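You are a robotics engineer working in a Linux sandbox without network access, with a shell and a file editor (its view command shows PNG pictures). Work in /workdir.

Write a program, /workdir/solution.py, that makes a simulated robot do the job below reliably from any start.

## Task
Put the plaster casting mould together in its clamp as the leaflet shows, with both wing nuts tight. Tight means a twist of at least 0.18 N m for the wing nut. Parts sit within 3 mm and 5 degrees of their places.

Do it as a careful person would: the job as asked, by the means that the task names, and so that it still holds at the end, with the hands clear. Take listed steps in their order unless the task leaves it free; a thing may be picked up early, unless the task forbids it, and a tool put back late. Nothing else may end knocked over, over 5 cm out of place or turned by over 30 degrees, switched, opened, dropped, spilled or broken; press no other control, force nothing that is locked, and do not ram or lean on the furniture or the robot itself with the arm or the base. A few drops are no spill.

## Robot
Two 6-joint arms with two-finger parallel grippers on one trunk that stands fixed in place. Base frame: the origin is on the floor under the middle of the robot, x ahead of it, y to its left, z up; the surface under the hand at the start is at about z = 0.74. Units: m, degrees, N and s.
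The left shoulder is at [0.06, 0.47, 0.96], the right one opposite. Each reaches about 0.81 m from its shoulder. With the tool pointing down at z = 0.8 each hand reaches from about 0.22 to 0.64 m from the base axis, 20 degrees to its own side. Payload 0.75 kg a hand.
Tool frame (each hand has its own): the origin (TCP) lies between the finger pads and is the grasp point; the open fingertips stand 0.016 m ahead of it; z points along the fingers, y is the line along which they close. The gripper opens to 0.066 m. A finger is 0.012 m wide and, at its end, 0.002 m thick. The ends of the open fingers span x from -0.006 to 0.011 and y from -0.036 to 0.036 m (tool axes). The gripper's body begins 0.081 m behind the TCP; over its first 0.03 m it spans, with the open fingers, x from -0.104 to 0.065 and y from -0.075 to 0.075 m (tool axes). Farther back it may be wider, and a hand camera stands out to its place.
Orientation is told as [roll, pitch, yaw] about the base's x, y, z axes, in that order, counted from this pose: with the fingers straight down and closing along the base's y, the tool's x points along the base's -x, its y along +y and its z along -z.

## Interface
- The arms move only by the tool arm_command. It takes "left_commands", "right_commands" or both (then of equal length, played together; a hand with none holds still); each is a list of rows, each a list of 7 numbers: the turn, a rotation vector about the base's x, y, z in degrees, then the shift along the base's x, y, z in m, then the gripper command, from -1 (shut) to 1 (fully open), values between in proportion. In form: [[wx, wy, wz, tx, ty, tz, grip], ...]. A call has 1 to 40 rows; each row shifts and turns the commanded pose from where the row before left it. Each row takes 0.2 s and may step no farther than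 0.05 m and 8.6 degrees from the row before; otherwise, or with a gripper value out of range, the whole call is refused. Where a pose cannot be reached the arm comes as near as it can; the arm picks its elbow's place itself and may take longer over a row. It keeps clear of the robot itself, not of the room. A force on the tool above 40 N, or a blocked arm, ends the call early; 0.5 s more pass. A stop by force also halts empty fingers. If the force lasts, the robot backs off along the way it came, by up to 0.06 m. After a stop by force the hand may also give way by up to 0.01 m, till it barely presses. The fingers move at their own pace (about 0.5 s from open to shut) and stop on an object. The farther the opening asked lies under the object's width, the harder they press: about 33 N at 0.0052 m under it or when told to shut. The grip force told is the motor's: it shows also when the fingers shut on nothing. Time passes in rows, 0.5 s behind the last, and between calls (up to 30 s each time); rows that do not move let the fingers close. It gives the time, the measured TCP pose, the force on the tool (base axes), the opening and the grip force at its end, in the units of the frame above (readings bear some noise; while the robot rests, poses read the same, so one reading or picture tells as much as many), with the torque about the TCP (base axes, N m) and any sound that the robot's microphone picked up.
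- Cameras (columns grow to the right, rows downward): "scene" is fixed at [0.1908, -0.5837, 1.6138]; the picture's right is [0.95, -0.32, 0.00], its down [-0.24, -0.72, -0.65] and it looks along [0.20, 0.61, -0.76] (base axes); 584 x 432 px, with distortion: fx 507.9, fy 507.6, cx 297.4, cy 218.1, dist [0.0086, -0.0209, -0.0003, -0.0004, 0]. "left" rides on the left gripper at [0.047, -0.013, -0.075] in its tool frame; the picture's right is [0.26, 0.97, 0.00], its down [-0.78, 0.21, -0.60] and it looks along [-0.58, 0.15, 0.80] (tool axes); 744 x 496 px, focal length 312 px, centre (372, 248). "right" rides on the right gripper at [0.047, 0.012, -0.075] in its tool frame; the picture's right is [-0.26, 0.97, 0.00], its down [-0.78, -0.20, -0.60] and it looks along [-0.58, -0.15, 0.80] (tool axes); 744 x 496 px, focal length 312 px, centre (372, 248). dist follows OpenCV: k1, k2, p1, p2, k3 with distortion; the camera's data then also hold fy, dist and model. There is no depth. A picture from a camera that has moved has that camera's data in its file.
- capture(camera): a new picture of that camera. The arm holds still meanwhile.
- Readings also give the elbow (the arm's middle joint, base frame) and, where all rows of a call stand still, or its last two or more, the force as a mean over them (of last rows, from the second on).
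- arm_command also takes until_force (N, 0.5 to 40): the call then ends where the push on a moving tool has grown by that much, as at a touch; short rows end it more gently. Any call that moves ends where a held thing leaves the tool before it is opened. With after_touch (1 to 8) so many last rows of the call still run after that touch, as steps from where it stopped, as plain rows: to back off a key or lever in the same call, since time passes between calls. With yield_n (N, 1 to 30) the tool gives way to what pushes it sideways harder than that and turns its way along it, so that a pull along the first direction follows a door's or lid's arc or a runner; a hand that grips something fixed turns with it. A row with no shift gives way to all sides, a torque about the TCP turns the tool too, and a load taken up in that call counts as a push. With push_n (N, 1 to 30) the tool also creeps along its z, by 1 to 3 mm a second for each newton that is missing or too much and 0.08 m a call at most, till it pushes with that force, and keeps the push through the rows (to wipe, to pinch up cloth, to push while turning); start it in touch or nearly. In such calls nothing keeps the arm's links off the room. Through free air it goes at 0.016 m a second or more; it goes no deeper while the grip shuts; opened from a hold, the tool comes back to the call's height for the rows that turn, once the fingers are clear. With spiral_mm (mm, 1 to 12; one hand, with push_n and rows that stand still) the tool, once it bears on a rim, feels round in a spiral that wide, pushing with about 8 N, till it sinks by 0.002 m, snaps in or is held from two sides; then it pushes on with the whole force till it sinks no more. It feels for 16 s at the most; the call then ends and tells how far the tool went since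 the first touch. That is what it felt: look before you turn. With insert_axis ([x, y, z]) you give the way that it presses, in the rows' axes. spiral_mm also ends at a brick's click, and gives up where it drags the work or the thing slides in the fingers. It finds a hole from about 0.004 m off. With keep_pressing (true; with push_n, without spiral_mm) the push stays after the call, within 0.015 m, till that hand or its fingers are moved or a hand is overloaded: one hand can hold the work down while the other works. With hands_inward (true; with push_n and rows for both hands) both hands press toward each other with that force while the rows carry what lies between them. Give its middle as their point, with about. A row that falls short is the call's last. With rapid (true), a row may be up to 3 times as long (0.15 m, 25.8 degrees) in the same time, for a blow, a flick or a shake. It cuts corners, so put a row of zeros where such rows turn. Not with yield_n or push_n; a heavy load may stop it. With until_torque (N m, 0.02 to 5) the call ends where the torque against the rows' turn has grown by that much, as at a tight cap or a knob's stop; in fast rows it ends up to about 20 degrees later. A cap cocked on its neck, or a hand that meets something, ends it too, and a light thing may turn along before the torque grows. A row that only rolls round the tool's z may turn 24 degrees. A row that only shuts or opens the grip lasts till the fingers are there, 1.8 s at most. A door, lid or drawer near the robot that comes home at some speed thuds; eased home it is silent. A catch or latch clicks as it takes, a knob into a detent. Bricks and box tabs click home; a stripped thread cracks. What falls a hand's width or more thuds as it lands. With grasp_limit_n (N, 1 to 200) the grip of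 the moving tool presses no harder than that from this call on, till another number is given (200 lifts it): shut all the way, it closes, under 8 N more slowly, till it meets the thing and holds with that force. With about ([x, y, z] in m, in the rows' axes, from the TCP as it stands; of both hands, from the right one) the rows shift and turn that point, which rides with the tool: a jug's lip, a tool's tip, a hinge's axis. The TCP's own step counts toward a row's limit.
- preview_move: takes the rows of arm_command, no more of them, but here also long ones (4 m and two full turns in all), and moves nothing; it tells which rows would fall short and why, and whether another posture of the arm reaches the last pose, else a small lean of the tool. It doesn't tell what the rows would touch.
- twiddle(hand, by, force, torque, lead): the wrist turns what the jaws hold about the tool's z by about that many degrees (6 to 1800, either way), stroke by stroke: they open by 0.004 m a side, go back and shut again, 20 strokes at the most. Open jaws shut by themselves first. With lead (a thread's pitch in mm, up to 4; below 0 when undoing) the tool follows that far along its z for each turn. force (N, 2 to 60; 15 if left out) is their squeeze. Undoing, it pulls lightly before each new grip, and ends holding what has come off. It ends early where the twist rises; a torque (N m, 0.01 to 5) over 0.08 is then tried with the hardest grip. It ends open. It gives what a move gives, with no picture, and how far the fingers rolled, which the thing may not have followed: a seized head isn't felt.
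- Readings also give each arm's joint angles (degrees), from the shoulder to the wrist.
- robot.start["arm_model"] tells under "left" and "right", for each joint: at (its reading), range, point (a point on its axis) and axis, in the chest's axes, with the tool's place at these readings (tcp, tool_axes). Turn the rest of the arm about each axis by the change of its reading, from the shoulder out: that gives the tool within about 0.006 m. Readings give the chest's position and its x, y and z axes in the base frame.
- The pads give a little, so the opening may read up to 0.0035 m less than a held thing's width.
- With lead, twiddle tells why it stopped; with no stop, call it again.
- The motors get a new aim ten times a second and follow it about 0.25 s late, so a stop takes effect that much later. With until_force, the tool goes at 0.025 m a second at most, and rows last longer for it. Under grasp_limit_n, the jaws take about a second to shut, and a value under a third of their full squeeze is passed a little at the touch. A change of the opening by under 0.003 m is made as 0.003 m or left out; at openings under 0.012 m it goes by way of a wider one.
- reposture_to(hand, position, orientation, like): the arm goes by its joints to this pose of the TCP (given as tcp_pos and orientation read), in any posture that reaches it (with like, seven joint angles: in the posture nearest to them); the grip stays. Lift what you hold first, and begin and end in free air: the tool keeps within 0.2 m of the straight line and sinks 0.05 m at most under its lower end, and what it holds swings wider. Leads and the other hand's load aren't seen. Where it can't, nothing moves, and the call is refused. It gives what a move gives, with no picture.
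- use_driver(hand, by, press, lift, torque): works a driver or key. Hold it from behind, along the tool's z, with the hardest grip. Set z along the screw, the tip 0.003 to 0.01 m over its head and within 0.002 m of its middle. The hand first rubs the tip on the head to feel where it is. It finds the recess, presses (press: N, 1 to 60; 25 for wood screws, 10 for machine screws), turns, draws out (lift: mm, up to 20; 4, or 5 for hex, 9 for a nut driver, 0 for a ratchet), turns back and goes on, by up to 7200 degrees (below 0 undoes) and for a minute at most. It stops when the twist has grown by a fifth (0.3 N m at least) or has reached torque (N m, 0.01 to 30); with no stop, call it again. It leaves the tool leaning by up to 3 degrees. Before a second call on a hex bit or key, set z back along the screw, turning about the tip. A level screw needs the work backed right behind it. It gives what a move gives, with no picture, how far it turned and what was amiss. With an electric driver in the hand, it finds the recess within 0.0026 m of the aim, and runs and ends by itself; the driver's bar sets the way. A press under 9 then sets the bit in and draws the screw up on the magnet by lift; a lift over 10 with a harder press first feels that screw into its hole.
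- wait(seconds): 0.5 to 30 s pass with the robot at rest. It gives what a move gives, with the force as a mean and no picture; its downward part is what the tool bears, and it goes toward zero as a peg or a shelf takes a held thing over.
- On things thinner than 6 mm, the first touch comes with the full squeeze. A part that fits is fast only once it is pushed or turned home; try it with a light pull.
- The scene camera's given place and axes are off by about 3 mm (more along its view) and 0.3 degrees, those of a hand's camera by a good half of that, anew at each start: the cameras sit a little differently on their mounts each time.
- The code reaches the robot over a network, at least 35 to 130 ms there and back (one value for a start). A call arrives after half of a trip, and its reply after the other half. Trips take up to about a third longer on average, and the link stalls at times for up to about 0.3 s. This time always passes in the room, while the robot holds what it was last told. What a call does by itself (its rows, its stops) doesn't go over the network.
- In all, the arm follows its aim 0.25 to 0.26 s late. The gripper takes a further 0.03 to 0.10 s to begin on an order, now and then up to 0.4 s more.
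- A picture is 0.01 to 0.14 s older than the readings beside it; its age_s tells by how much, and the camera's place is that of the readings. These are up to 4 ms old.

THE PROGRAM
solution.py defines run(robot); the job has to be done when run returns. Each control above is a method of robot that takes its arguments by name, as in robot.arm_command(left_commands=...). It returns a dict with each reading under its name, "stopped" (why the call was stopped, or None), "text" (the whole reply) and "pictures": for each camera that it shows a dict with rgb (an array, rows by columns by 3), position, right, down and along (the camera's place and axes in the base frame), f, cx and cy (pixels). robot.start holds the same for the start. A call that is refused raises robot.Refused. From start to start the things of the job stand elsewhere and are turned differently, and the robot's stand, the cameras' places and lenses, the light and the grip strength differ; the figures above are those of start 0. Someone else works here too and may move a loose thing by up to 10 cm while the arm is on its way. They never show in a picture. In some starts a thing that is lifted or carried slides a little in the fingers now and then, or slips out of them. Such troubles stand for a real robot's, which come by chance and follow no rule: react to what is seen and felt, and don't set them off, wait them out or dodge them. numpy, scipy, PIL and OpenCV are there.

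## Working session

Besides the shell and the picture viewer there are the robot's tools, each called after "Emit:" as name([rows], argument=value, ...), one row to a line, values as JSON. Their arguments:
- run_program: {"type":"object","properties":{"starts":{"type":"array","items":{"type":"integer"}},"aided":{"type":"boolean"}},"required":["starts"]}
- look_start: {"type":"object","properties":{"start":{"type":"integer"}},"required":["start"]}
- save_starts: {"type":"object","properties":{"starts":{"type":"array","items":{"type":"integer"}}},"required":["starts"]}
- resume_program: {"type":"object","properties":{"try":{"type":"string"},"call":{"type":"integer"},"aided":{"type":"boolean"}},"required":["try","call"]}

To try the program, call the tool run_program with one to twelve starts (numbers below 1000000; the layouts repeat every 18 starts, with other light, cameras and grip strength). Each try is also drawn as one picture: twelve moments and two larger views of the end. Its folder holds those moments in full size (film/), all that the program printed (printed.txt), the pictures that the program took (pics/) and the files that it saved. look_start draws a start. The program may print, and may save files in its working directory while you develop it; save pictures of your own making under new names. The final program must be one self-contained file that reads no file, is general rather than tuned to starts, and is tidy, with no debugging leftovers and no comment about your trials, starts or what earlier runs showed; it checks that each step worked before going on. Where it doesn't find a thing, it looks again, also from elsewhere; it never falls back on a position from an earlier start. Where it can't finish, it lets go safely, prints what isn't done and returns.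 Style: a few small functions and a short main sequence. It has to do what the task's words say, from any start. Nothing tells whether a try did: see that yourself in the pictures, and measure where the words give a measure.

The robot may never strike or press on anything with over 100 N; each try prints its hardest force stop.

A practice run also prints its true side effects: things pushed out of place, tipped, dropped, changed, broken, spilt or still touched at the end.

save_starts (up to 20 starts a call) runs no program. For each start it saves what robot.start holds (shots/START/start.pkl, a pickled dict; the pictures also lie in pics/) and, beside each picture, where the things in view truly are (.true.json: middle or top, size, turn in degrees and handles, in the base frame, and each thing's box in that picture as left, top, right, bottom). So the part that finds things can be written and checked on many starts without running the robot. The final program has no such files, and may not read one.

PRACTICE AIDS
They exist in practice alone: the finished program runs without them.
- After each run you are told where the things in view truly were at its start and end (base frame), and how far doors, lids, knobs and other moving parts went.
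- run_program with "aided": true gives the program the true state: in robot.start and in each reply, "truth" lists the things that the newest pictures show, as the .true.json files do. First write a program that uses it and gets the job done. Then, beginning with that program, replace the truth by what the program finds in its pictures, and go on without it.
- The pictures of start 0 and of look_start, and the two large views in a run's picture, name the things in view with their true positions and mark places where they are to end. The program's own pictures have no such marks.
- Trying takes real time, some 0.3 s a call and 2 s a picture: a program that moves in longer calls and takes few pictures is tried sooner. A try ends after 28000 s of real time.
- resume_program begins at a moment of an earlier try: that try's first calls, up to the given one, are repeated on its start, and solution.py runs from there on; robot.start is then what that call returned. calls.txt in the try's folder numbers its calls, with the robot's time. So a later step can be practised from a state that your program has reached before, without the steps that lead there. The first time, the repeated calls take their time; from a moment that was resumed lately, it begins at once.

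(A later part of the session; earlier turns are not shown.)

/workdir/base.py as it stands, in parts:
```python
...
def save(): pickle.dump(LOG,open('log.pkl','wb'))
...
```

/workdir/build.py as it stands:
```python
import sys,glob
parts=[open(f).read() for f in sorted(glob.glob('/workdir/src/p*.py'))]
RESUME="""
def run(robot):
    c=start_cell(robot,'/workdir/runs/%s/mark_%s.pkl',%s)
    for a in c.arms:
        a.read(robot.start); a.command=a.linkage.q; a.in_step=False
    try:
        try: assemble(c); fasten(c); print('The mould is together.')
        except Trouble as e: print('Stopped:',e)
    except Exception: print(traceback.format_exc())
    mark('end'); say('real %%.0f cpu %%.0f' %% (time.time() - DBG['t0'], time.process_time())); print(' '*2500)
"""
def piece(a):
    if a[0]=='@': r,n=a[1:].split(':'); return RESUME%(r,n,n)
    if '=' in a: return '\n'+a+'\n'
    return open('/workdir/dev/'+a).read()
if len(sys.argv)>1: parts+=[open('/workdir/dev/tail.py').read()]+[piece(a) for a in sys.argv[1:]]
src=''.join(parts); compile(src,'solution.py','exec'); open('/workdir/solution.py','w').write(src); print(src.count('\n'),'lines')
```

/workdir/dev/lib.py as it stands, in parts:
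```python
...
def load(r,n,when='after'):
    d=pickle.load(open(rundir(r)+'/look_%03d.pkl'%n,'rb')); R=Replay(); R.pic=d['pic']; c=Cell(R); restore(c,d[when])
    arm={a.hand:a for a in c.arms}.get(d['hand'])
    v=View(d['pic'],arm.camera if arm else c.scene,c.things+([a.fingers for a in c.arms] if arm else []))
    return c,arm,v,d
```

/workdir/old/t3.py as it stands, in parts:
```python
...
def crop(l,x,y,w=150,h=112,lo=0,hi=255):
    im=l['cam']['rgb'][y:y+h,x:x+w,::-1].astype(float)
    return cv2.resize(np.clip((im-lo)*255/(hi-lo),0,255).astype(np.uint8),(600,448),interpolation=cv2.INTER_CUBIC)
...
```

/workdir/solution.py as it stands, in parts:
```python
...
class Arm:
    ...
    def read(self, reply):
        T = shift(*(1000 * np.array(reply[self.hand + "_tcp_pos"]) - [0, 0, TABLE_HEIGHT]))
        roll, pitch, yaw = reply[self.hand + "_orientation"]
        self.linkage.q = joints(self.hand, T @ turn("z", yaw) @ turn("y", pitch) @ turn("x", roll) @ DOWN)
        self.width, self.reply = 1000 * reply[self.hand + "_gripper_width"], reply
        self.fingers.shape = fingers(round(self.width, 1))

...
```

```bash
cd /workdir; python build.py; cp solution.py old/tidy/solution_082.py; wc -l solution.py; diff solution.py old/tidy/solution_075.py; python -c "import ast;ast.parse(open('solution.py').read())"; python -m pyflakes solution.py 2>/dev/null | head
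```

```text
1943 lines
1943 solution.py
1776c1776
< PITCH, SINK, WING_TOP = 1.25, 4, 17
---
> PITCH, SINK = 1.25, 4
1838,1847d1837
<     def rise(self):
<         """Leave the wings. A fingertip may be wedged between one and the rod; it comes free as the hand rolls back."""
<         self.arm.opening = PASSING
<         for _ in range(6):
<             self.arm.slide(self.pose(self.roll() - 8, raised=True))
<             wedged = carry(inv(self.nut.pose()) @ self.arm.tool.pose(), PIVOT[0])[2] < WING_TOP
<             self.arm.synchronise(anyway=wedged)
<             if not wedged:
<                 return
< 
1849c1839
<         """Let go of the nut and look; gives how far it has turned."""
---
>         """Rise clear of the wings and look; gives how far the nut has turned."""
1854c1844,1846
<         self.rise()
---
>         self.arm.opening = PASSING
>         self.arm.slide(self.pose(self.roll() - 8, raised=True))
>         self.arm.synchronise()
1886c1878
<         self.stays = -5 < self.release(met) < 15
---
>         self.stays = self.release(met) < 15
```

Emit:
run_program(starts=[336,337,338,339,340,341,342,343,344,345,346,347], aided=false)

```text
start 336: the program ran to its end; ended at 1363 s after 782 calls; force stops 1, the hardest at 40 N; side effects: none; picture: runs/082_start336/film.png
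truly, at the start (base frame, m): mould foot middle [0.393, 0.135, 0.754], turned -93.0 degrees; mould side middle [0.402, -0.267, 0.775], turned -141.0 degrees; mould side middle [0.329, -0.181, 0.775], turned 179.0 degrees; mould side middle [0.509, -0.277, 0.775], turned -68.0 degrees; mould side middle [0.72, -0.341, 0.775], turned -98.0 degrees; pouring collar middle [0.35, 0.292, 0.751], turned 39.0 degrees; clamp bar middle [0.613, 0.225, 0.746], turned -77.0 degrees; wing nut middle [0.444, -0.403, 0.75], turned 63.0 degrees; wing nut middle [0.42, 0.024, 0.75], turned -5.0 degrees
truly, at the end (base frame, m): mould foot middle [0.536, -0.049, 0.772], turned -180.0 degrees; mould side middle [0.567, -0.049, 0.807], turned 90.0 degrees; mould side middle [0.536, -0.079, 0.807], turned 0.0 degrees; mould side middle [0.536, -0.019, 0.807], turned 180.0 degrees; mould side middle [0.506, -0.049, 0.807], turned -90.0 degrees; pouring collar middle [0.537, -0.048, 0.847], turned 179.0 degrees; clamp bar middle [0.535, -0.049, 0.864], turned 89.0 degrees; wing nut middle [0.535, 0.035, 0.88], turned -168.0 degrees; wing nut middle [0.535, -0.135, 0.88], turned -6.0 degrees
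Trying again, since the bar is not where it was.
The mould is together and both wing nuts are tight.

start 337: the program ran to its end; ended at 1548 s after 885 calls; force stops 0; side effects: none; picture: runs/082_start337/film.png
truly, at the start (base frame, m): mould foot middle [0.465, 0.308, 0.754], turned 86.0 degrees; mould side middle [0.612, -0.021, 0.775], turned -155.0 degrees; mould side middle [0.333, -0.088, 0.775], turned 129.0 degrees; mould side middle [0.473, -0.051, 0.775], turned -49.0 degrees; mould side middle [0.515, -0.15, 0.775], turned -174.0 degrees; pouring collar middle [0.567, 0.566, 0.751], turned 99.0 degrees; clamp bar middle [0.725, 0.395, 0.746], turned -12.0 degrees; wing nut middle [0.26, -0.132, 0.75], turned -111.0 degrees; wing nut middle [0.625, -0.249, 0.75], turned 164.0 degrees
truly, at the end (base frame, m): mould foot middle [0.485, 0.1, 0.772], turned 90.0 degrees; mould side middle [0.456, 0.1, 0.807], turned -90.0 degrees; mould side middle [0.516, 0.1, 0.807], turned 90.0 degrees; mould side middle [0.486, 0.131, 0.807], turned -180.0 degrees; mould side middle [0.486, 0.07, 0.807], turned 0.0 degrees; pouring collar middle [0.485, 0.1, 0.847], turned 0.0 degrees; clamp bar middle [0.484, 0.099, 0.864], turned -90.0 degrees; wing nut middle [0.485, 0.015, 0.88], turned 55.0 degrees; wing nut middle [0.485, 0.185, 0.88], turned 120.0 degrees
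The mould is together and both wing nuts are tight.

start 338: the program ran to its end; ended at 1598 s after 911 calls; force stops 0; side effects: none; picture: runs/082_start338/film.png
truly, at the start (base frame, m): mould foot middle [0.412, 0.392, 0.754], turned -135.0 degrees; mould side middle [0.496, -0.165, 0.775], turned 57.0 degrees; mould side middle [0.43, -0.301, 0.775], turned -48.0 degrees; mould side middle [0.515, -0.053, 0.775], turned -159.0 degrees; mould side middle [0.655, 0.121, 0.775], turned -115.0 degrees; pouring collar middle [0.43, 0.602, 0.751], turned -14.0 degrees; clamp bar middle [0.654, 0.438, 0.746], turned 151.0 degrees; wing nut middle [0.354, 0.063, 0.75], turned -32.0 degrees; wing nut middle [0.303, 0.22, 0.75], turned -64.0 degrees
truly, at the end (base frame, m): mould foot middle [0.486, 0.149, 0.772], turned -180.0 degrees; mould side middle [0.516, 0.149, 0.807], turned 90.0 degrees; mould side middle [0.486, 0.18, 0.807], turned -180.0 degrees; mould side middle [0.486, 0.119, 0.807], turned 0.0 degrees; mould side middle [0.456, 0.149, 0.807], turned -90.0 degrees; pouring collar middle [0.486, 0.149, 0.847], turned -90.0 degrees; clamp bar middle [0.486, 0.149, 0.864], turned 90.0 degrees; wing nut middle [0.485, 0.235, 0.88], turned 46.0 degrees; wing nut middle [0.485, 0.065, 0.88], turned 91.0 degrees
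Trying again, since the side has slipped out of the hand.
Trying again, since the collar has slipped out of the hand.
The mould is together and both wing nuts are tight.

start 339: the program ran to its end; ended at 1381 s after 825 calls; force stops 0; side effects: none; picture: runs/082_start339/film.png
truly, at the start (base frame, m): mould foot middle [0.329, 0.135, 0.754], turned -117.0 degrees; mould side middle [0.383, -0.308, 0.775], turned -115.0 degrees; mould side middle [0.492, -0.408, 0.775], turned -9.0 degrees; mould side middle [0.643, 0.017, 0.775], turned -74.0 degrees; mould side middle [0.487, -0.266, 0.775], turned 84.0 degrees; pouring collar middle [0.619, 0.528, 0.751], turned 133.0 degrees; clamp bar middle [0.612, 0.296, 0.746], turned -95.0 degrees; wing nut middle [0.516, -0.153, 0.75], turned 37.0 degrees; wing nut middle [0.308, -0.185, 0.75], turned 40.0 degrees
truly, at the end (base frame, m): mould foot middle [0.535, 0.049, 0.772], turned -180.0 degrees; mould side middle [0.505, 0.05, 0.807], turned -90.0 degrees; mould side middle [0.535, 0.08, 0.807], turned -180.0 degrees; mould side middle [0.536, 0.019, 0.807], turned 0.0 degrees; pouring collar middle [0.536, 0.049, 0.847], turned -179.0 degrees; clamp bar middle [0.535, 0.049, 0.864], turned -90.0 degrees; wing nut middle [0.535, -0.035, 0.88], turned 171.0 degrees; wing nut middle [0.535, 0.135, 0.88], turned 10.0 degrees
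Trying again, since the side has turned too far in the hand.
The mould is together and both wing nuts are tight.

start 340: the program ran to its end; ended at 1244 s after 761 calls; force stops 0; side effects: none; picture: runs/082_start340/film.png
truly, at the start (base frame, m): mould foot middle [0.343, 0.307, 0.754], turned 65.0 degrees; mould side middle [0.304, -0.208, 0.775], turned 132.0 degrees; mould side middle [0.311, 0.04, 0.775], turned 118.0 degrees; mould side middle [0.727, -0.149, 0.775], turned -172.0 degrees; mould side middle [0.477, -0.181, 0.775], turned 112.0 degrees; pouring collar middle [0.381, 0.533, 0.751], turned 33.0 degrees; clamp bar middle [0.559, 0.402, 0.746], turned 118.0 degrees; wing nut middle [0.469, -0.021, 0.75], turned -30.0 degrees; wing nut middle [0.609, -0.045, 0.75], turned -173.0 degrees
truly, at the end (base frame, m): mould foot middle [0.486, 0.149, 0.772], turned 90.0 degrees; mould side middle [0.486, 0.118, 0.807], turned 0.0 degrees; mould side middle [0.456, 0.149, 0.807], turned -90.0 degrees; mould side middle [0.486, 0.179, 0.807], turned -180.0 degrees; pouring collar middle [0.487, 0.148, 0.847], turned -90.0 degrees; clamp bar middle [0.485, 0.149, 0.864], turned 90.0 degrees; wing nut middle [0.485, 0.235, 0.88], turned -8.0 degrees; wing nut middle [0.485, 0.065, 0.88], turned 146.0 degrees
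Trying again, since the nut is not where it was.
The mould is together and both wing nuts are tight.

start 341: the program ran to its end; ended at 1290 s after 767 calls; force stops 0; side effects: none; picture: runs/082_start341/film.png
truly, at the start (base frame, m): mould foot middle [0.351, 0.178, 0.754], turned -90.0 degrees; mould side middle [0.366, -0.011, 0.775], turned 88.0 degrees; mould side middle [0.398, -0.245, 0.775], turned -180.0 degrees; mould side middle [0.657, -0.306, 0.775], turned -50.0 degrees; mould side middle [0.57, -0.222, 0.775], turned 104.0 degrees; pouring collar middle [0.421, 0.401, 0.751], turned -77.0 degrees; clamp bar middle [0.649, 0.328, 0.746], turned 102.0 degrees; wing nut middle [0.486, -0.156, 0.75], turned 117.0 degrees; wing nut middle [0.312, -0.142, 0.75], turned 11.0 degrees
truly, at the end (base frame, m): mould foot middle [0.536, 0.049, 0.772], turned 90.0 degrees; mould side middle [0.566, 0.049, 0.807], turned 90.0 degrees; mould side middle [0.536, 0.019, 0.807], turned 0.0 degrees; mould side middle [0.506, 0.049, 0.807], turned -89.0 degrees; mould side middle [0.536, 0.08, 0.807], turned -179.0 degrees; pouring collar middle [0.537, 0.049, 0.847], turned 0.0 degrees; clamp bar middle [0.535, 0.051, 0.864], turned 89.0 degrees; wing nut middle [0.535, -0.035, 0.88], turned 21.0 degrees; wing nut middle [0.535, 0.135, 0.88], turned 52.0 degrees
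Trying again, since the foot is not where it was.
Trying again, since the side has turned too far in the hand.
The mould is together and both wing nuts are tight.

start 342: the program ran to its end; ended at 1314 s after 738 calls; force stops 0; side effects: none; picture: runs/082_start342/film.png
truly, at the start (base frame, m): mould foot middle [0.335, 0.266, 0.754], turned 130.0 degrees; mould side middle [0.441, -0.287, 0.775], turned 176.0 degrees; mould side middle [0.316, -0.048, 0.775], turned -31.0 degrees; mould side middle [0.613, 0.074, 0.775], turned 25.0 degrees; mould side middle [0.619, -0.157, 0.775], turned -78.0 degrees; pouring collar middle [0.369, 0.452, 0.751], turned 80.0 degrees; clamp bar middle [0.518, 0.3, 0.746], turned 78.0 degrees; wing nut middle [0.555, -0.333, 0.75], turned -33.0 degrees; wing nut middle [0.357, -0.148, 0.75], turned 101.0 degrees
truly, at the end (base frame, m): mould foot middle [0.486, 0.0, 0.772], turned 0.0 degrees; mould side middle [0.486, 0.03, 0.807], turned -180.0 degrees; mould side middle [0.456, -0.001, 0.807], turned -90.0 degrees; mould side middle [0.486, -0.031, 0.807], turned 0.0 degrees; pouring collar middle [0.486, -0.002, 0.847], turned -90.0 degrees; clamp bar middle [0.485, -0.001, 0.864], turned 90.0 degrees; wing nut middle [0.485, 0.085, 0.88], turned -8.0 degrees; wing nut middle [0.485, -0.085, 0.88], turned 95.0 degrees
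The mould is together and both wing nuts are tight.

start 343: the program ran to its end; ended at 1505 s after 889 calls; force stops 1, the hardest at 40 N; side effects: none; picture: runs/082_start343/film.png
truly, at the start (base frame, m): mould foot middle [0.481, 0.252, 0.754], turned 154.0 degrees; mould side middle [0.579, -0.137, 0.775], turned -86.0 degrees; mould side middle [0.432, -0.034, 0.775], turned 154.0 degrees; mould side middle [0.567, -0.354, 0.775], turned 164.0 degrees; mould side middle [0.323, -0.118, 0.775], turned -125.0 degrees; pouring collar middle [0.476, 0.444, 0.751], turned 51.0 degrees; clamp bar middle [0.661, 0.426, 0.746], turned 56.0 degrees; wing nut middle [0.597, -0.271, 0.75], turned 16.0 degrees; wing nut middle [0.445, 0.037, 0.75], turned 45.0 degrees
truly, at the end (base frame, m): mould foot middle [0.586, 0.05, 0.772], turned 90.0 degrees; mould side middle [0.556, 0.049, 0.807], turned -90.0 degrees; mould side middle [0.617, 0.049, 0.807], turned 90.0 degrees; mould side middle [0.586, 0.019, 0.807], turned 0.0 degrees; mould side middle [0.586, 0.08, 0.807], turned 180.0 degrees; pouring collar middle [0.587, 0.049, 0.847], turned -90.0 degrees; clamp bar middle [0.586, 0.051, 0.864], turned -90.0 degrees; wing nut middle [0.585, -0.035, 0.88], turned -102.0 degrees; wing nut middle [0.585, 0.135, 0.88], turned 19.0 degrees
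The mould is together and both wing nuts are tight.

start 344: the program ran to its end; ended at 1276 s after 749 calls; force stops 0; side effects: none; picture: runs/082_start344/film.png
truly, at the start (base frame, m): mould foot middle [0.427, 0.229, 0.754], turned -1.0 degrees; mould side middle [0.544, -0.203, 0.775], turned 157.0 degrees; mould side middle [0.464, -0.331, 0.775], turned 127.0 degrees; mould side middle [0.635, 0.075, 0.775], turned -61.0 degrees; mould side middle [0.626, -0.325, 0.775], turned -74.0 degrees; pouring collar middle [0.468, 0.42, 0.751], turned -178.0 degrees; clamp bar middle [0.72, 0.291, 0.746], turned -12.0 degrees; wing nut middle [0.433, -0.213, 0.75], turned -40.0 degrees; wing nut middle [0.298, -0.268, 0.75], turned -61.0 degrees
truly, at the end (base frame, m): mould foot middle [0.486, -0.001, 0.772], turned -90.0 degrees; mould side middle [0.486, 0.03, 0.807], turned 180.0 degrees; mould side middle [0.516, 0.0, 0.807], turned 90.0 degrees; mould side middle [0.455, 0.0, 0.807], turned -90.0 degrees; mould side middle [0.485, -0.031, 0.807], turned 0.0 degrees; pouring collar middle [0.486, -0.001, 0.847], turned 0.0 degrees; clamp bar middle [0.485, -0.001, 0.864], turned -90.0 degrees; wing nut middle [0.485, 0.085, 0.88], turned 30.0 degrees; wing nut middle [0.485, -0.085, 0.88], turned 141.0 degrees
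The mould is together and both wing nuts are tight.

start 345: the program ran to its end; ended at 1417 s after 845 calls; force stops 0; side effects: none; picture: runs/082_start345/film.png
truly, at the start (base frame, m): mould foot middle [0.502, 0.153, 0.754], turned -168.0 degrees; mould side middle [0.383, -0.015, 0.775], turned -22.0 degrees; mould side middle [0.393, -0.311, 0.775], turned 148.0 degrees; mould side middle [0.682, -0.22, 0.775], turned 38.0 degrees; mould side middle [0.5, -0.306, 0.775], turned -57.0 degrees; pouring collar middle [0.547, 0.311, 0.751], turned -115.0 degrees; clamp bar middle [0.67, 0.225, 0.746], turned 88.0 degrees; wing nut middle [0.709, -0.348, 0.75], turned 34.0 degrees; wing nut middle [0.609, -0.487, 0.75], turned -32.0 degrees
truly, at the end (base frame, m): mould foot middle [0.535, -0.05, 0.772], turned -180.0 degrees; mould side middle [0.536, -0.08, 0.807], turned 1.0 degrees; mould side middle [0.566, -0.05, 0.807], turned 91.0 degrees; mould side middle [0.505, -0.051, 0.807], turned -90.0 degrees; mould side middle [0.535, -0.02, 0.807], turned -179.0 degrees; pouring collar middle [0.535, -0.051, 0.847], turned -90.0 degrees; clamp bar middle [0.534, -0.049, 0.864], turned -90.0 degrees; wing nut middle [0.535, -0.135, 0.88], turned 63.0 degrees; wing nut middle [0.535, 0.035, 0.88], turned -111.0 degrees
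Trying again, since the nut has slipped out of the hand.
The mould is together and both wing nuts are tight.

start 346: the program ran to its end; ended at 1181 s after 705 calls; force stops 0; side effects: none; picture: runs/082_start346/film.png
truly, at the start (base frame, m): mould foot middle [0.351, 0.371, 0.754], turned -149.0 degrees; mould side middle [0.571, -0.103, 0.775], turned 55.0 degrees; mould side middle [0.397, 0.222, 0.775], turned -6.0 degrees; mould side middle [0.486, 0.025, 0.775], turned 168.0 degrees; mould side middle [0.385, -0.091, 0.775], turned 62.0 degrees; pouring collar middle [0.39, 0.63, 0.751], turned -61.0 degrees; clamp bar middle [0.683, 0.358, 0.746], turned 83.0 degrees; wing nut middle [0.692, 0.111, 0.75], turned 162.0 degrees; wing nut middle [0.405, 0.107, 0.75], turned 135.0 degrees
truly, at the end (base frame, m): mould foot middle [0.536, 0.249, 0.772], turned 180.0 degrees; mould side middle [0.506, 0.249, 0.807], turned -90.0 degrees; mould side middle [0.536, 0.219, 0.807], turned 0.0 degrees; mould side middle [0.566, 0.249, 0.807], turned 90.0 degrees; mould side middle [0.536, 0.279, 0.807], turned 180.0 degrees; pouring collar middle [0.537, 0.248, 0.847], turned 180.0 degrees; clamp bar middle [0.535, 0.249, 0.864], turned -90.0 degrees; wing nut middle [0.535, 0.335, 0.88], turned -135.0 degrees; wing nut middle [0.535, 0.165, 0.88], turned 164.0 degrees
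The mould is together and both wing nuts are tight.

start 347: the program ran to its end; ended at 1134 s after 703 calls; force stops 0; side effects: none; picture: runs/082_start347/film.png
truly, at the start (base frame, m): mould foot middle [0.373, 0.192, 0.754], turned 62.0 degrees; mould side middle [0.619, -0.093, 0.775], turned 75.0 degrees; mould side middle [0.476, -0.407, 0.775], turned -112.0 degrees; mould side middle [0.321, -0.018, 0.775], turned -132.0 degrees; mould side middle [0.559, -0.326, 0.775], turned 90.0 degrees; pouring collar middle [0.334, 0.444, 0.751], turned 114.0 degrees; clamp bar middle [0.58, 0.334, 0.746], turned -43.0 degrees; wing nut middle [0.372, -0.216, 0.75], turned -89.0 degrees; wing nut middle [0.45, -0.195, 0.75], turned 96.0 degrees
truly, at the end (base frame, m): mould foot middle [0.486, 0.0, 0.772], turned 0.0 degrees; mould side middle [0.456, 0.0, 0.807], turned -90.0 degrees; mould side middle [0.486, 0.031, 0.807], turned 180.0 degrees; mould side middle [0.486, -0.03, 0.807], turned 0.0 degrees; pouring collar middle [0.486, -0.001, 0.847], turned 180.0 degrees; clamp bar middle [0.486, -0.001, 0.864], turned -90.0 degrees; wing nut middle [0.485, -0.085, 0.88], turned -91.0 degrees; wing nut middle [0.485, 0.085, 0.88], turned -173.0 degrees
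The mould is together and both wing nuts are tight.
```

```bash
cd /workdir; cat dev/ends.py; python dev/ends.py 082; ls runs/082_start336; cmp solution.py old/tidy/solution_082.py && echo same
```

```text
import sys,glob
from PIL import Image, ImageDraw
run=sys.argv[1]
ds=sorted(glob.glob(f'/workdir/runs/{run}_start*'))
W=Image.new('RGB',(4*480,((len(ds)+3)//4)*360))
for i,d in enumerate(ds):
    f=sorted(glob.glob(d+'/film/*.png'))[-1]
    im=Image.open(f).convert('RGB').resize((480,360),Image.LANCZOS)
    ImageDraw.Draw(im).text((4,4),d[-3:],fill=(255,0,0))
    W.paste(im,(i%4*480,i//4*360))
W.save('/tmp/ends.png'); print(Image.open(f).size)
(640, 400)
calls.txt
film
film.png
pics
printed.txt
solution.py
same
```

View /tmp/ends.png

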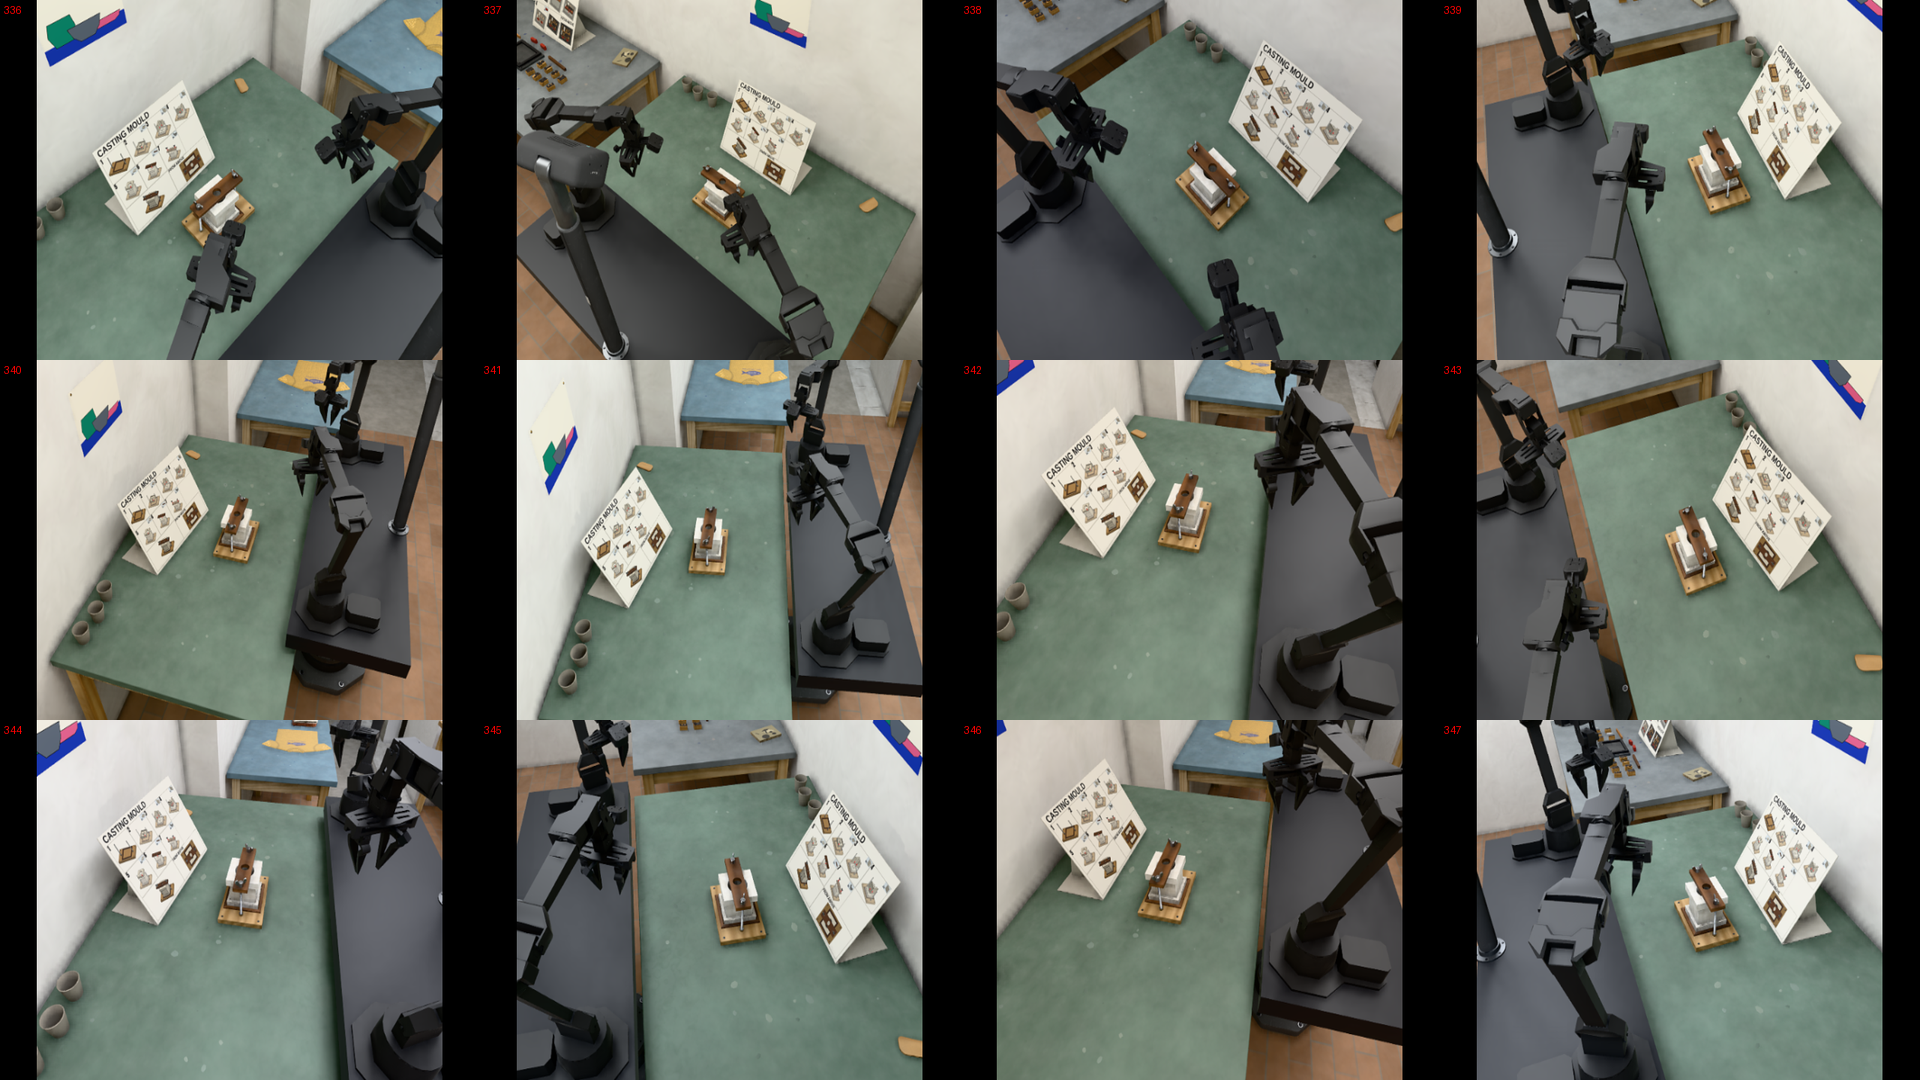

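```bash
cd /workdir; for s in 336 343; do echo == $s; grep -n -i -E "stop|force" runs/082_start$s/calls.txt | grep -v -i "until_force" | head -8; done; head -5 runs/082_start336/calls.txt | cut -c1-250; ls runs/082_start339/film; ls runs/082_start339/pics | wc -l; ls runs/082_start339/pics | tail -8
python - <<'E'
from PIL import Image
import glob
print(Image.open('/workdir/runs/082_start339/film.png').size)
E
```

```text
== 336
== 343
1 0.8 s reposture_to
2 3.4 s arm_command
3 4.2 s reposture_to
4 6.5 s arm_command
5 6.6 s capture
00_0s.png
01_42s.png
02_95s.png
03_146s.png
04_210s.png
05_344s.png
06_480s.png
07_708s.png
08_832s.png
09_977s.png
10_1206s.png
11_1381s.png
444
849_left.json
849_left.png
862_left.json
862_left.png
867_right.json
867_right.png
881_right.json
881_right.png
(1280, 1000)
```

View /workdir/runs/082_start339/film.png

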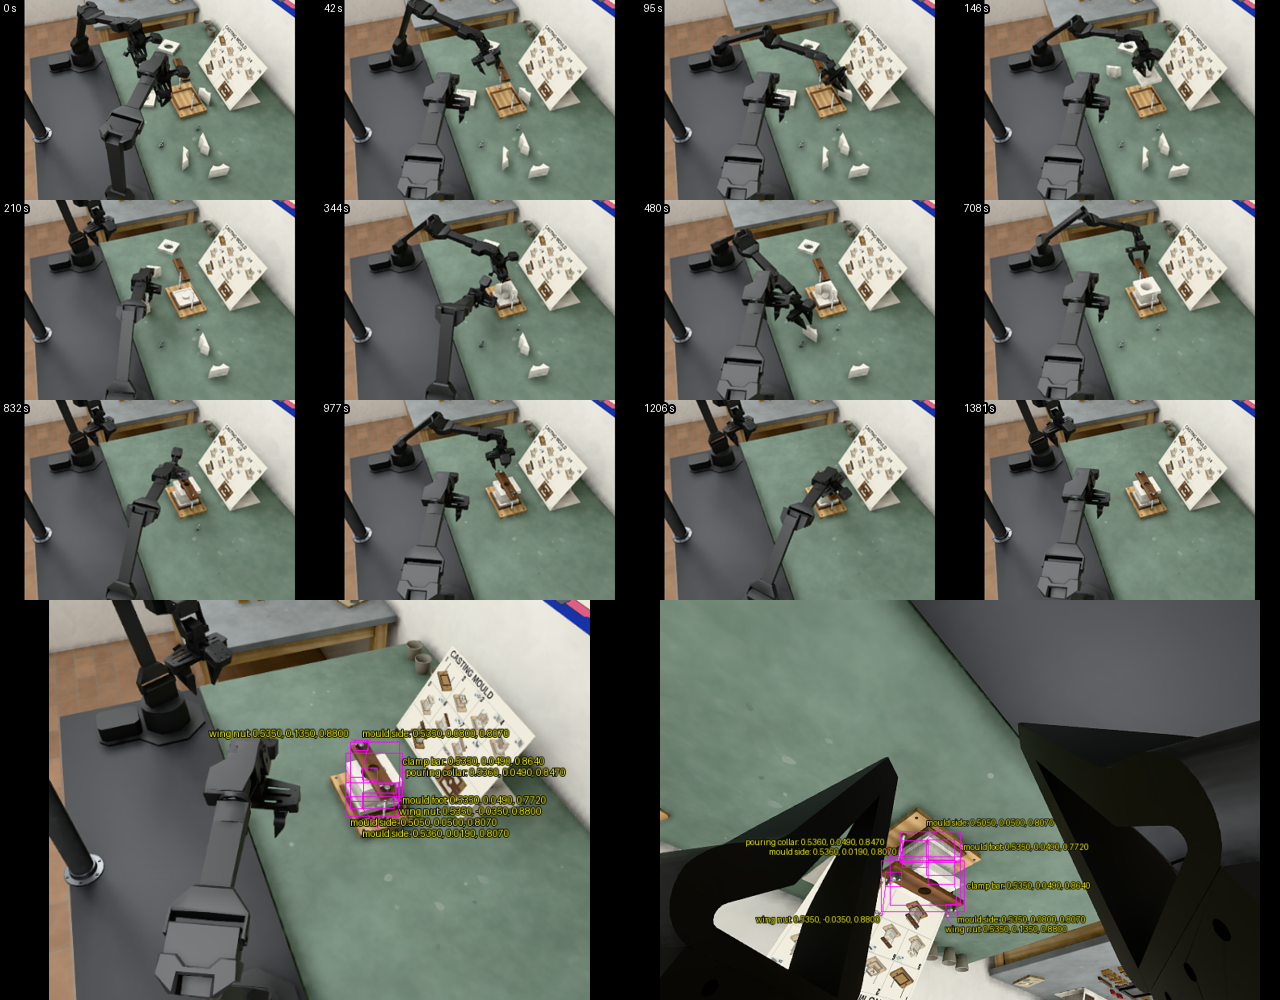

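```bash
cd /workdir; cat runs/082_start339/pics/849_left.json; echo; ls runs/082_start339/pics/*.png | wc -l
python - <<'E'
import glob,json,numpy as np
from PIL import Image, ImageDraw
C={339:(0.535,0.049),340:(0.486,0.149),342:(0.486,0.0),347:(0.486,0.0)}
for s,(x,y) in C.items():
    fs=sorted(glob.glob(f'/workdir/runs/082_start{s}/pics/*_scene.png'))
    print(s,len(fs),[f.split('/')[-1][:3] for f in fs])
E
```

```text
{"position": [0.4875, 0.1612, 0.9843], "right": [0.3767, 0.9256, -0.0366], "down": [0.7151, -0.2654, 0.6467], "along": [0.5888, -0.2698, -0.7619], "f": 311.6, "cx": 372.0, "cy": 248.0, "age_s": 0.044}
222
339 4 ['000', '006', '036', '330']
340 2 ['000', '006']
342 3 ['000', '006', '037']
347 2 ['000', '006']
```

```bash
cd /workdir; cat > dev/far.py <<'E'
import glob,json,numpy as np
from PIL import Image, ImageDraw
C={339:(0.535,0.049),340:(0.486,0.149),342:(0.486,0.0),347:(0.486,0.0)}
for s,(x,y) in C.items():
    out=[]
    for f in sorted(glob.glob(f'/workdir/runs/082_start{s}/pics/*.png')):
        if 'scene' in f: continue
        try: j=json.load(open(f[:-4]+'.json'))
        except Exception: continue
        d=np.array([x,y,0.83])-j['position']
        z=d@j['along']
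        if z<0.08 or z>0.3: continue
        u=j['cx']+j['f']*(d@j['right'])/z; v=j['cy']+j['f']*(d@j['down'])/z
        if 100<u<644 and 60<v<400: out.append((f,u,v,z))
    n=len(out)
    sel=out[int(n*.28):int(n*.28)+30]
    W=Image.new('RGB',(10*190,3*190))
    for i,(f,u,v,z) in enumerate(sel):
        r=0.085*312/z
        im=Image.open(f).convert('RGB').crop((int(u-r),int(v-r),int(u+r),int(v+r))).resize((190,190),Image.LANCZOS)
        ImageDraw.Draw(im).text((3,3),f'{s} '+f.split('/')[-1][:-4],fill=(255,0,0))
        W.paste(im,(i%10*190,i//10*190))
    W.save(f'/tmp/far{s}.png'); print(s,n)
A=Image.new('RGB',(1900,1140)); A.paste(Image.open('/tmp/far339.png'),(0,0)); A.paste(Image.open('/tmp/far340.png'),(0,570)); A.save('/tmp/farA.png')
A=Image.new('RGB',(1900,1140)); A.paste(Image.open('/tmp/far342.png'),(0,0)); A.paste(Image.open('/tmp/far347.png'),(0,570)); A.save('/tmp/farB.png')
E
python dev/far.py
```

```text
339 146
340 125
342 119
347 123
```

View /tmp/farA.png

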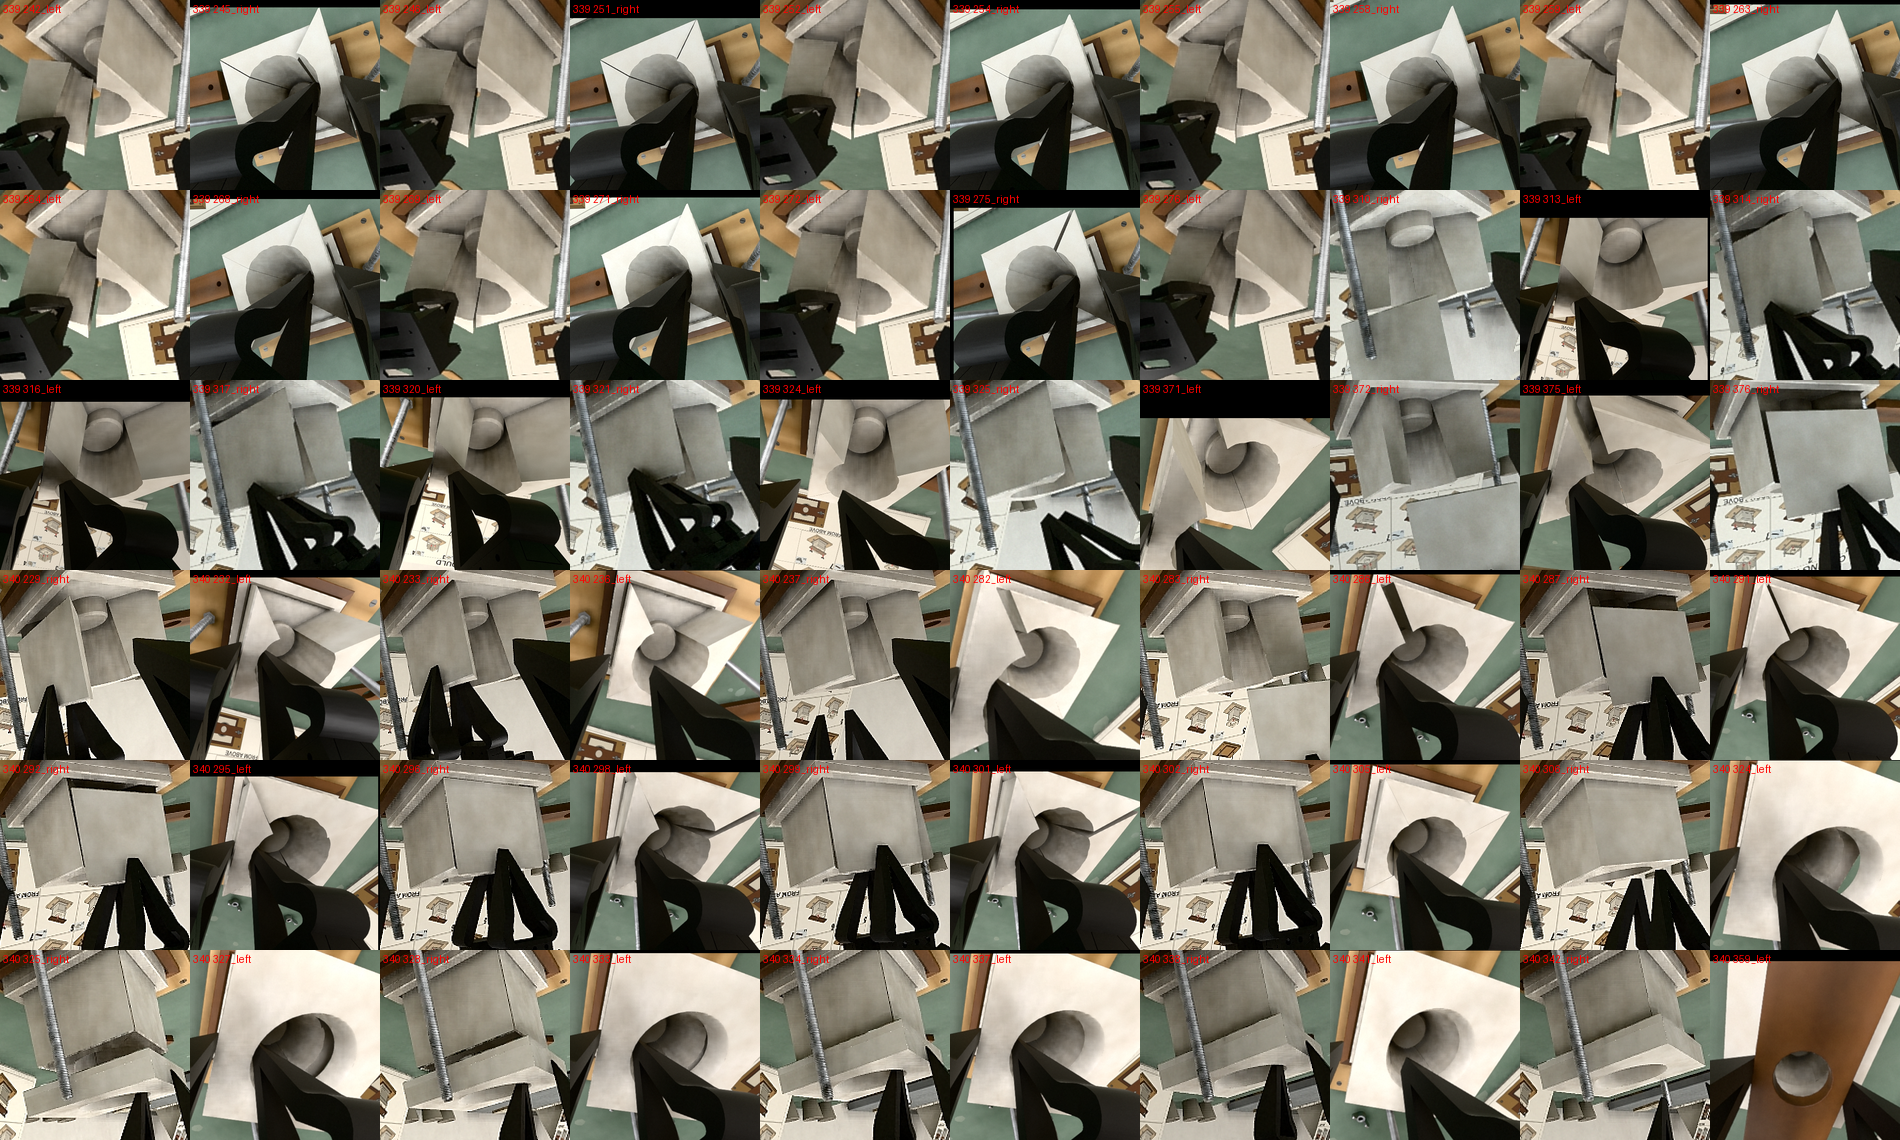

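View /tmp/farB.png

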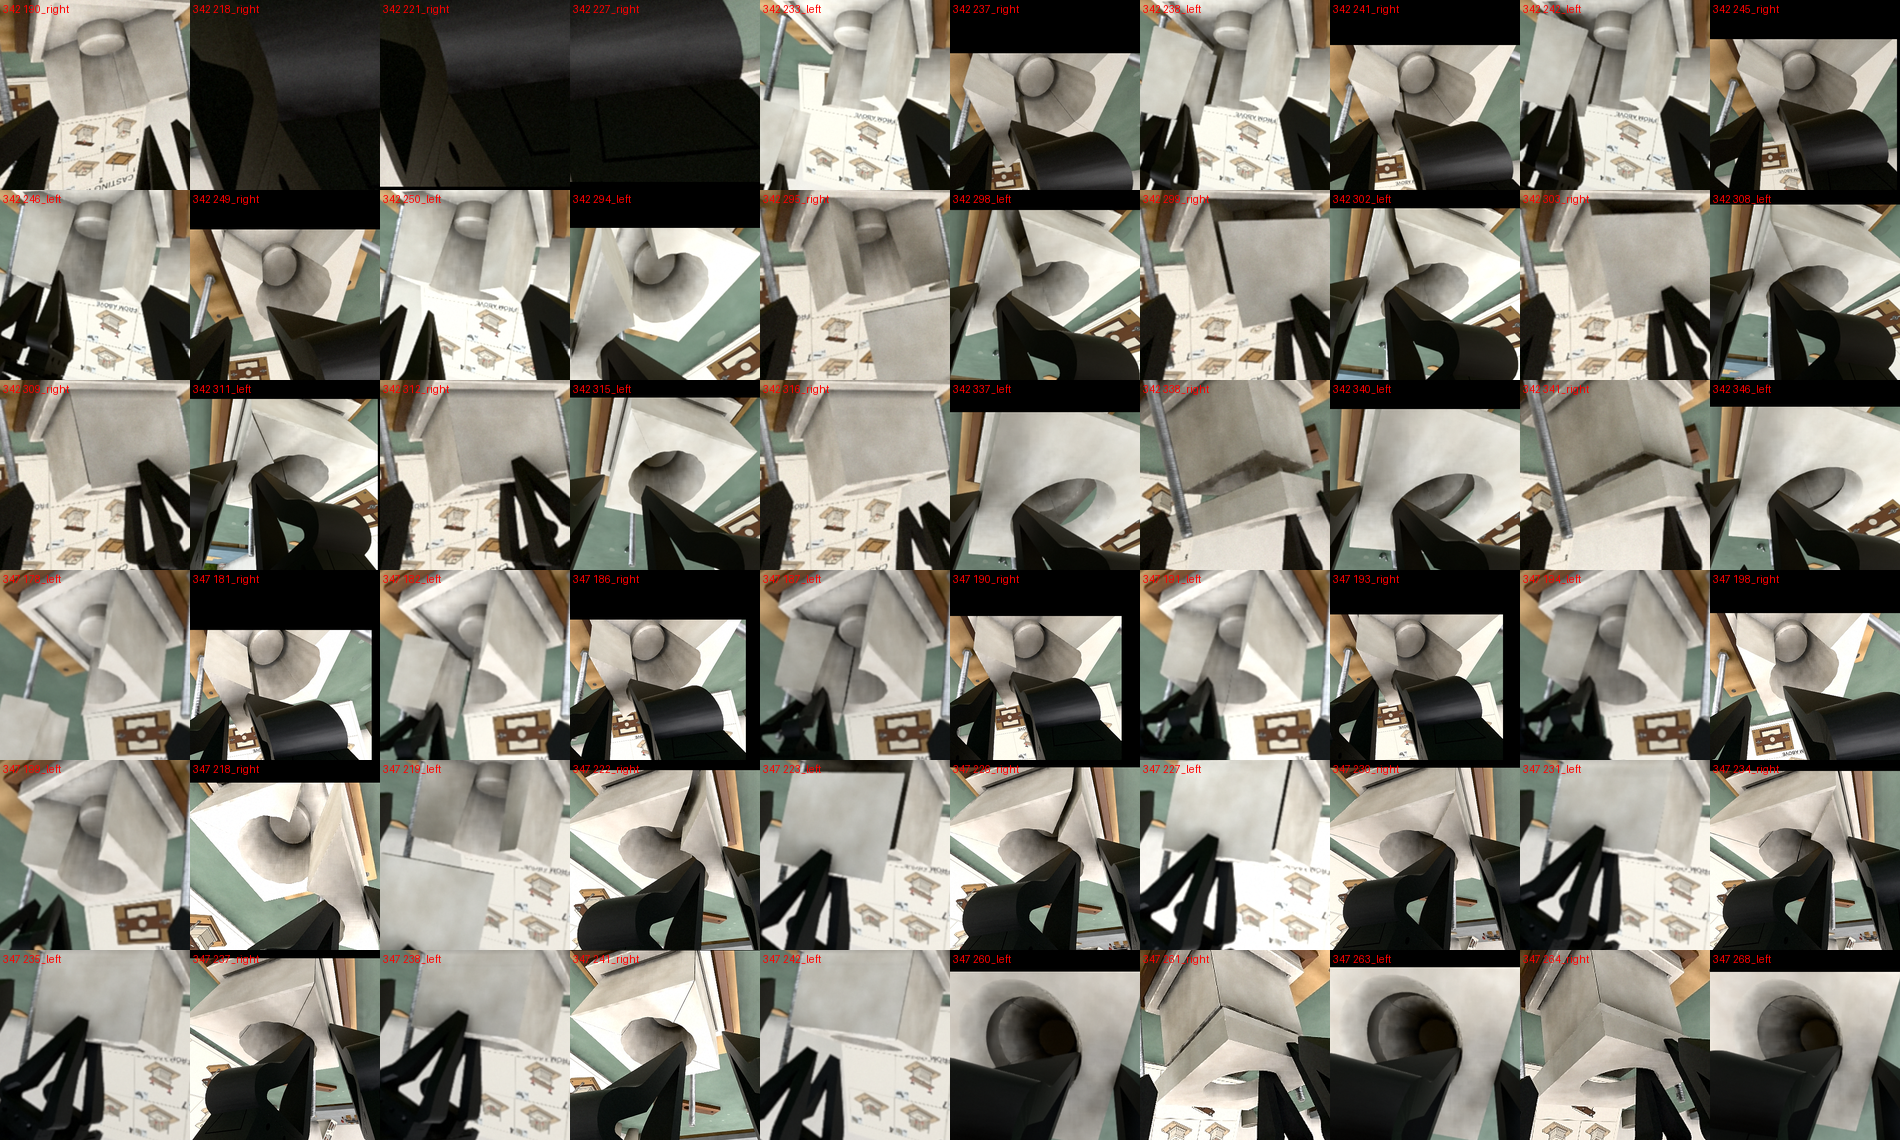

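```bash
cd /workdir; cmp solution.py runs/082_start347/solution.py && echo "same as the file that was tried"; grep -n -E "^(import|from) " solution.py; echo ---; grep -n -i -E "open\(|pickle|imwrite|\.save|truth|debug|trial|TODO|runs/|np\.load|time\.sleep" solution.py; echo ---; grep -n "print(" solution.py; echo ---; tail -45 solution.py
```

```text
same as the file that was tried
7:from collections import Counter, namedtuple
8:from contextlib import suppress
9:from functools import lru_cache
10:from itertools import chain, islice, product
12:import cv2
13:import numpy as np
14:from numpy.linalg import inv, norm
15:from scipy.spatial.transform import Rotation
---
466:        """For each trial move of the pixels, how well the contour parts the right materials."""
488:        trials = random.normal(size=(1000, STATES)) @ root.T
489:        moves = (trials @ jacobian.reshape(-1, STATES).T).reshape(len(trials), -1, 2)
491:        belief.mean += trials[best].mean(0)
---
1542:        print(f"Trying again, since {trouble}.")
1752:        print(f"Trying again, since {trouble}.")
1912:        print(f"Trying again, since {trouble}.")
1925:            print(f"While withdrawing, {trouble}.")
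1939:        print("The mould is together and both wing nuts are tight.")
1942:        print(f"Stopped: {trouble}. Not done: {', '.join(missing + ['tightening'])}.")
---

    The nut that is harder to reach goes home first, while the other is just near enough to keep the bar from tipping.
    A much tilted hand may knock it half a turn back unseen, so it then goes on till the nut is felt to bear.
    """
    near, far = sorted((Spanner(cell, seated(cell, step)) for step in STEPS[-2:]), key=lambda spanner: spanner.tilt)
    try:
        for spanner, spare in ((near, 110), (far, -60 - 180 * (far.tilt > 14)), (near, 0)):
            spanner.run_down(spare)
        for spanner in [near, far] * 7:
            spanner.tighten()
            if near.holds() and far.holds() and near.resisted + far.resisted:
                return True
    except Trouble as trouble:
        print(f"Trying again, since {trouble}.")
        confirm(cell, spanner.nut)
    return False


# ---------------------------------------------------------------- the job

def withdraw(cell):
    """Put down whatever is held and take both hands out of the way."""
    for action in (set_down, Cell.park):
        try:
            action(cell)
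        except Trouble as trouble:
            print(f"While withdrawing, {trouble}.")


def run(robot):
    cell = Cell(robot)
    try:
        cell.survey()
        fetch_early(cell)
        for _ in range(4):
            assemble(cell)
            if fasten(cell):
                break
        else:
            raise Trouble("the wing nuts do not get tight")
        print("The mould is together and both wing nuts are tight.")
    except Trouble as trouble:
        missing = [step.name for step in undone(cell)]
        print(f"Stopped: {trouble}. Not done: {', '.join(missing + ['tightening'])}.")
    withdraw(cell)
```

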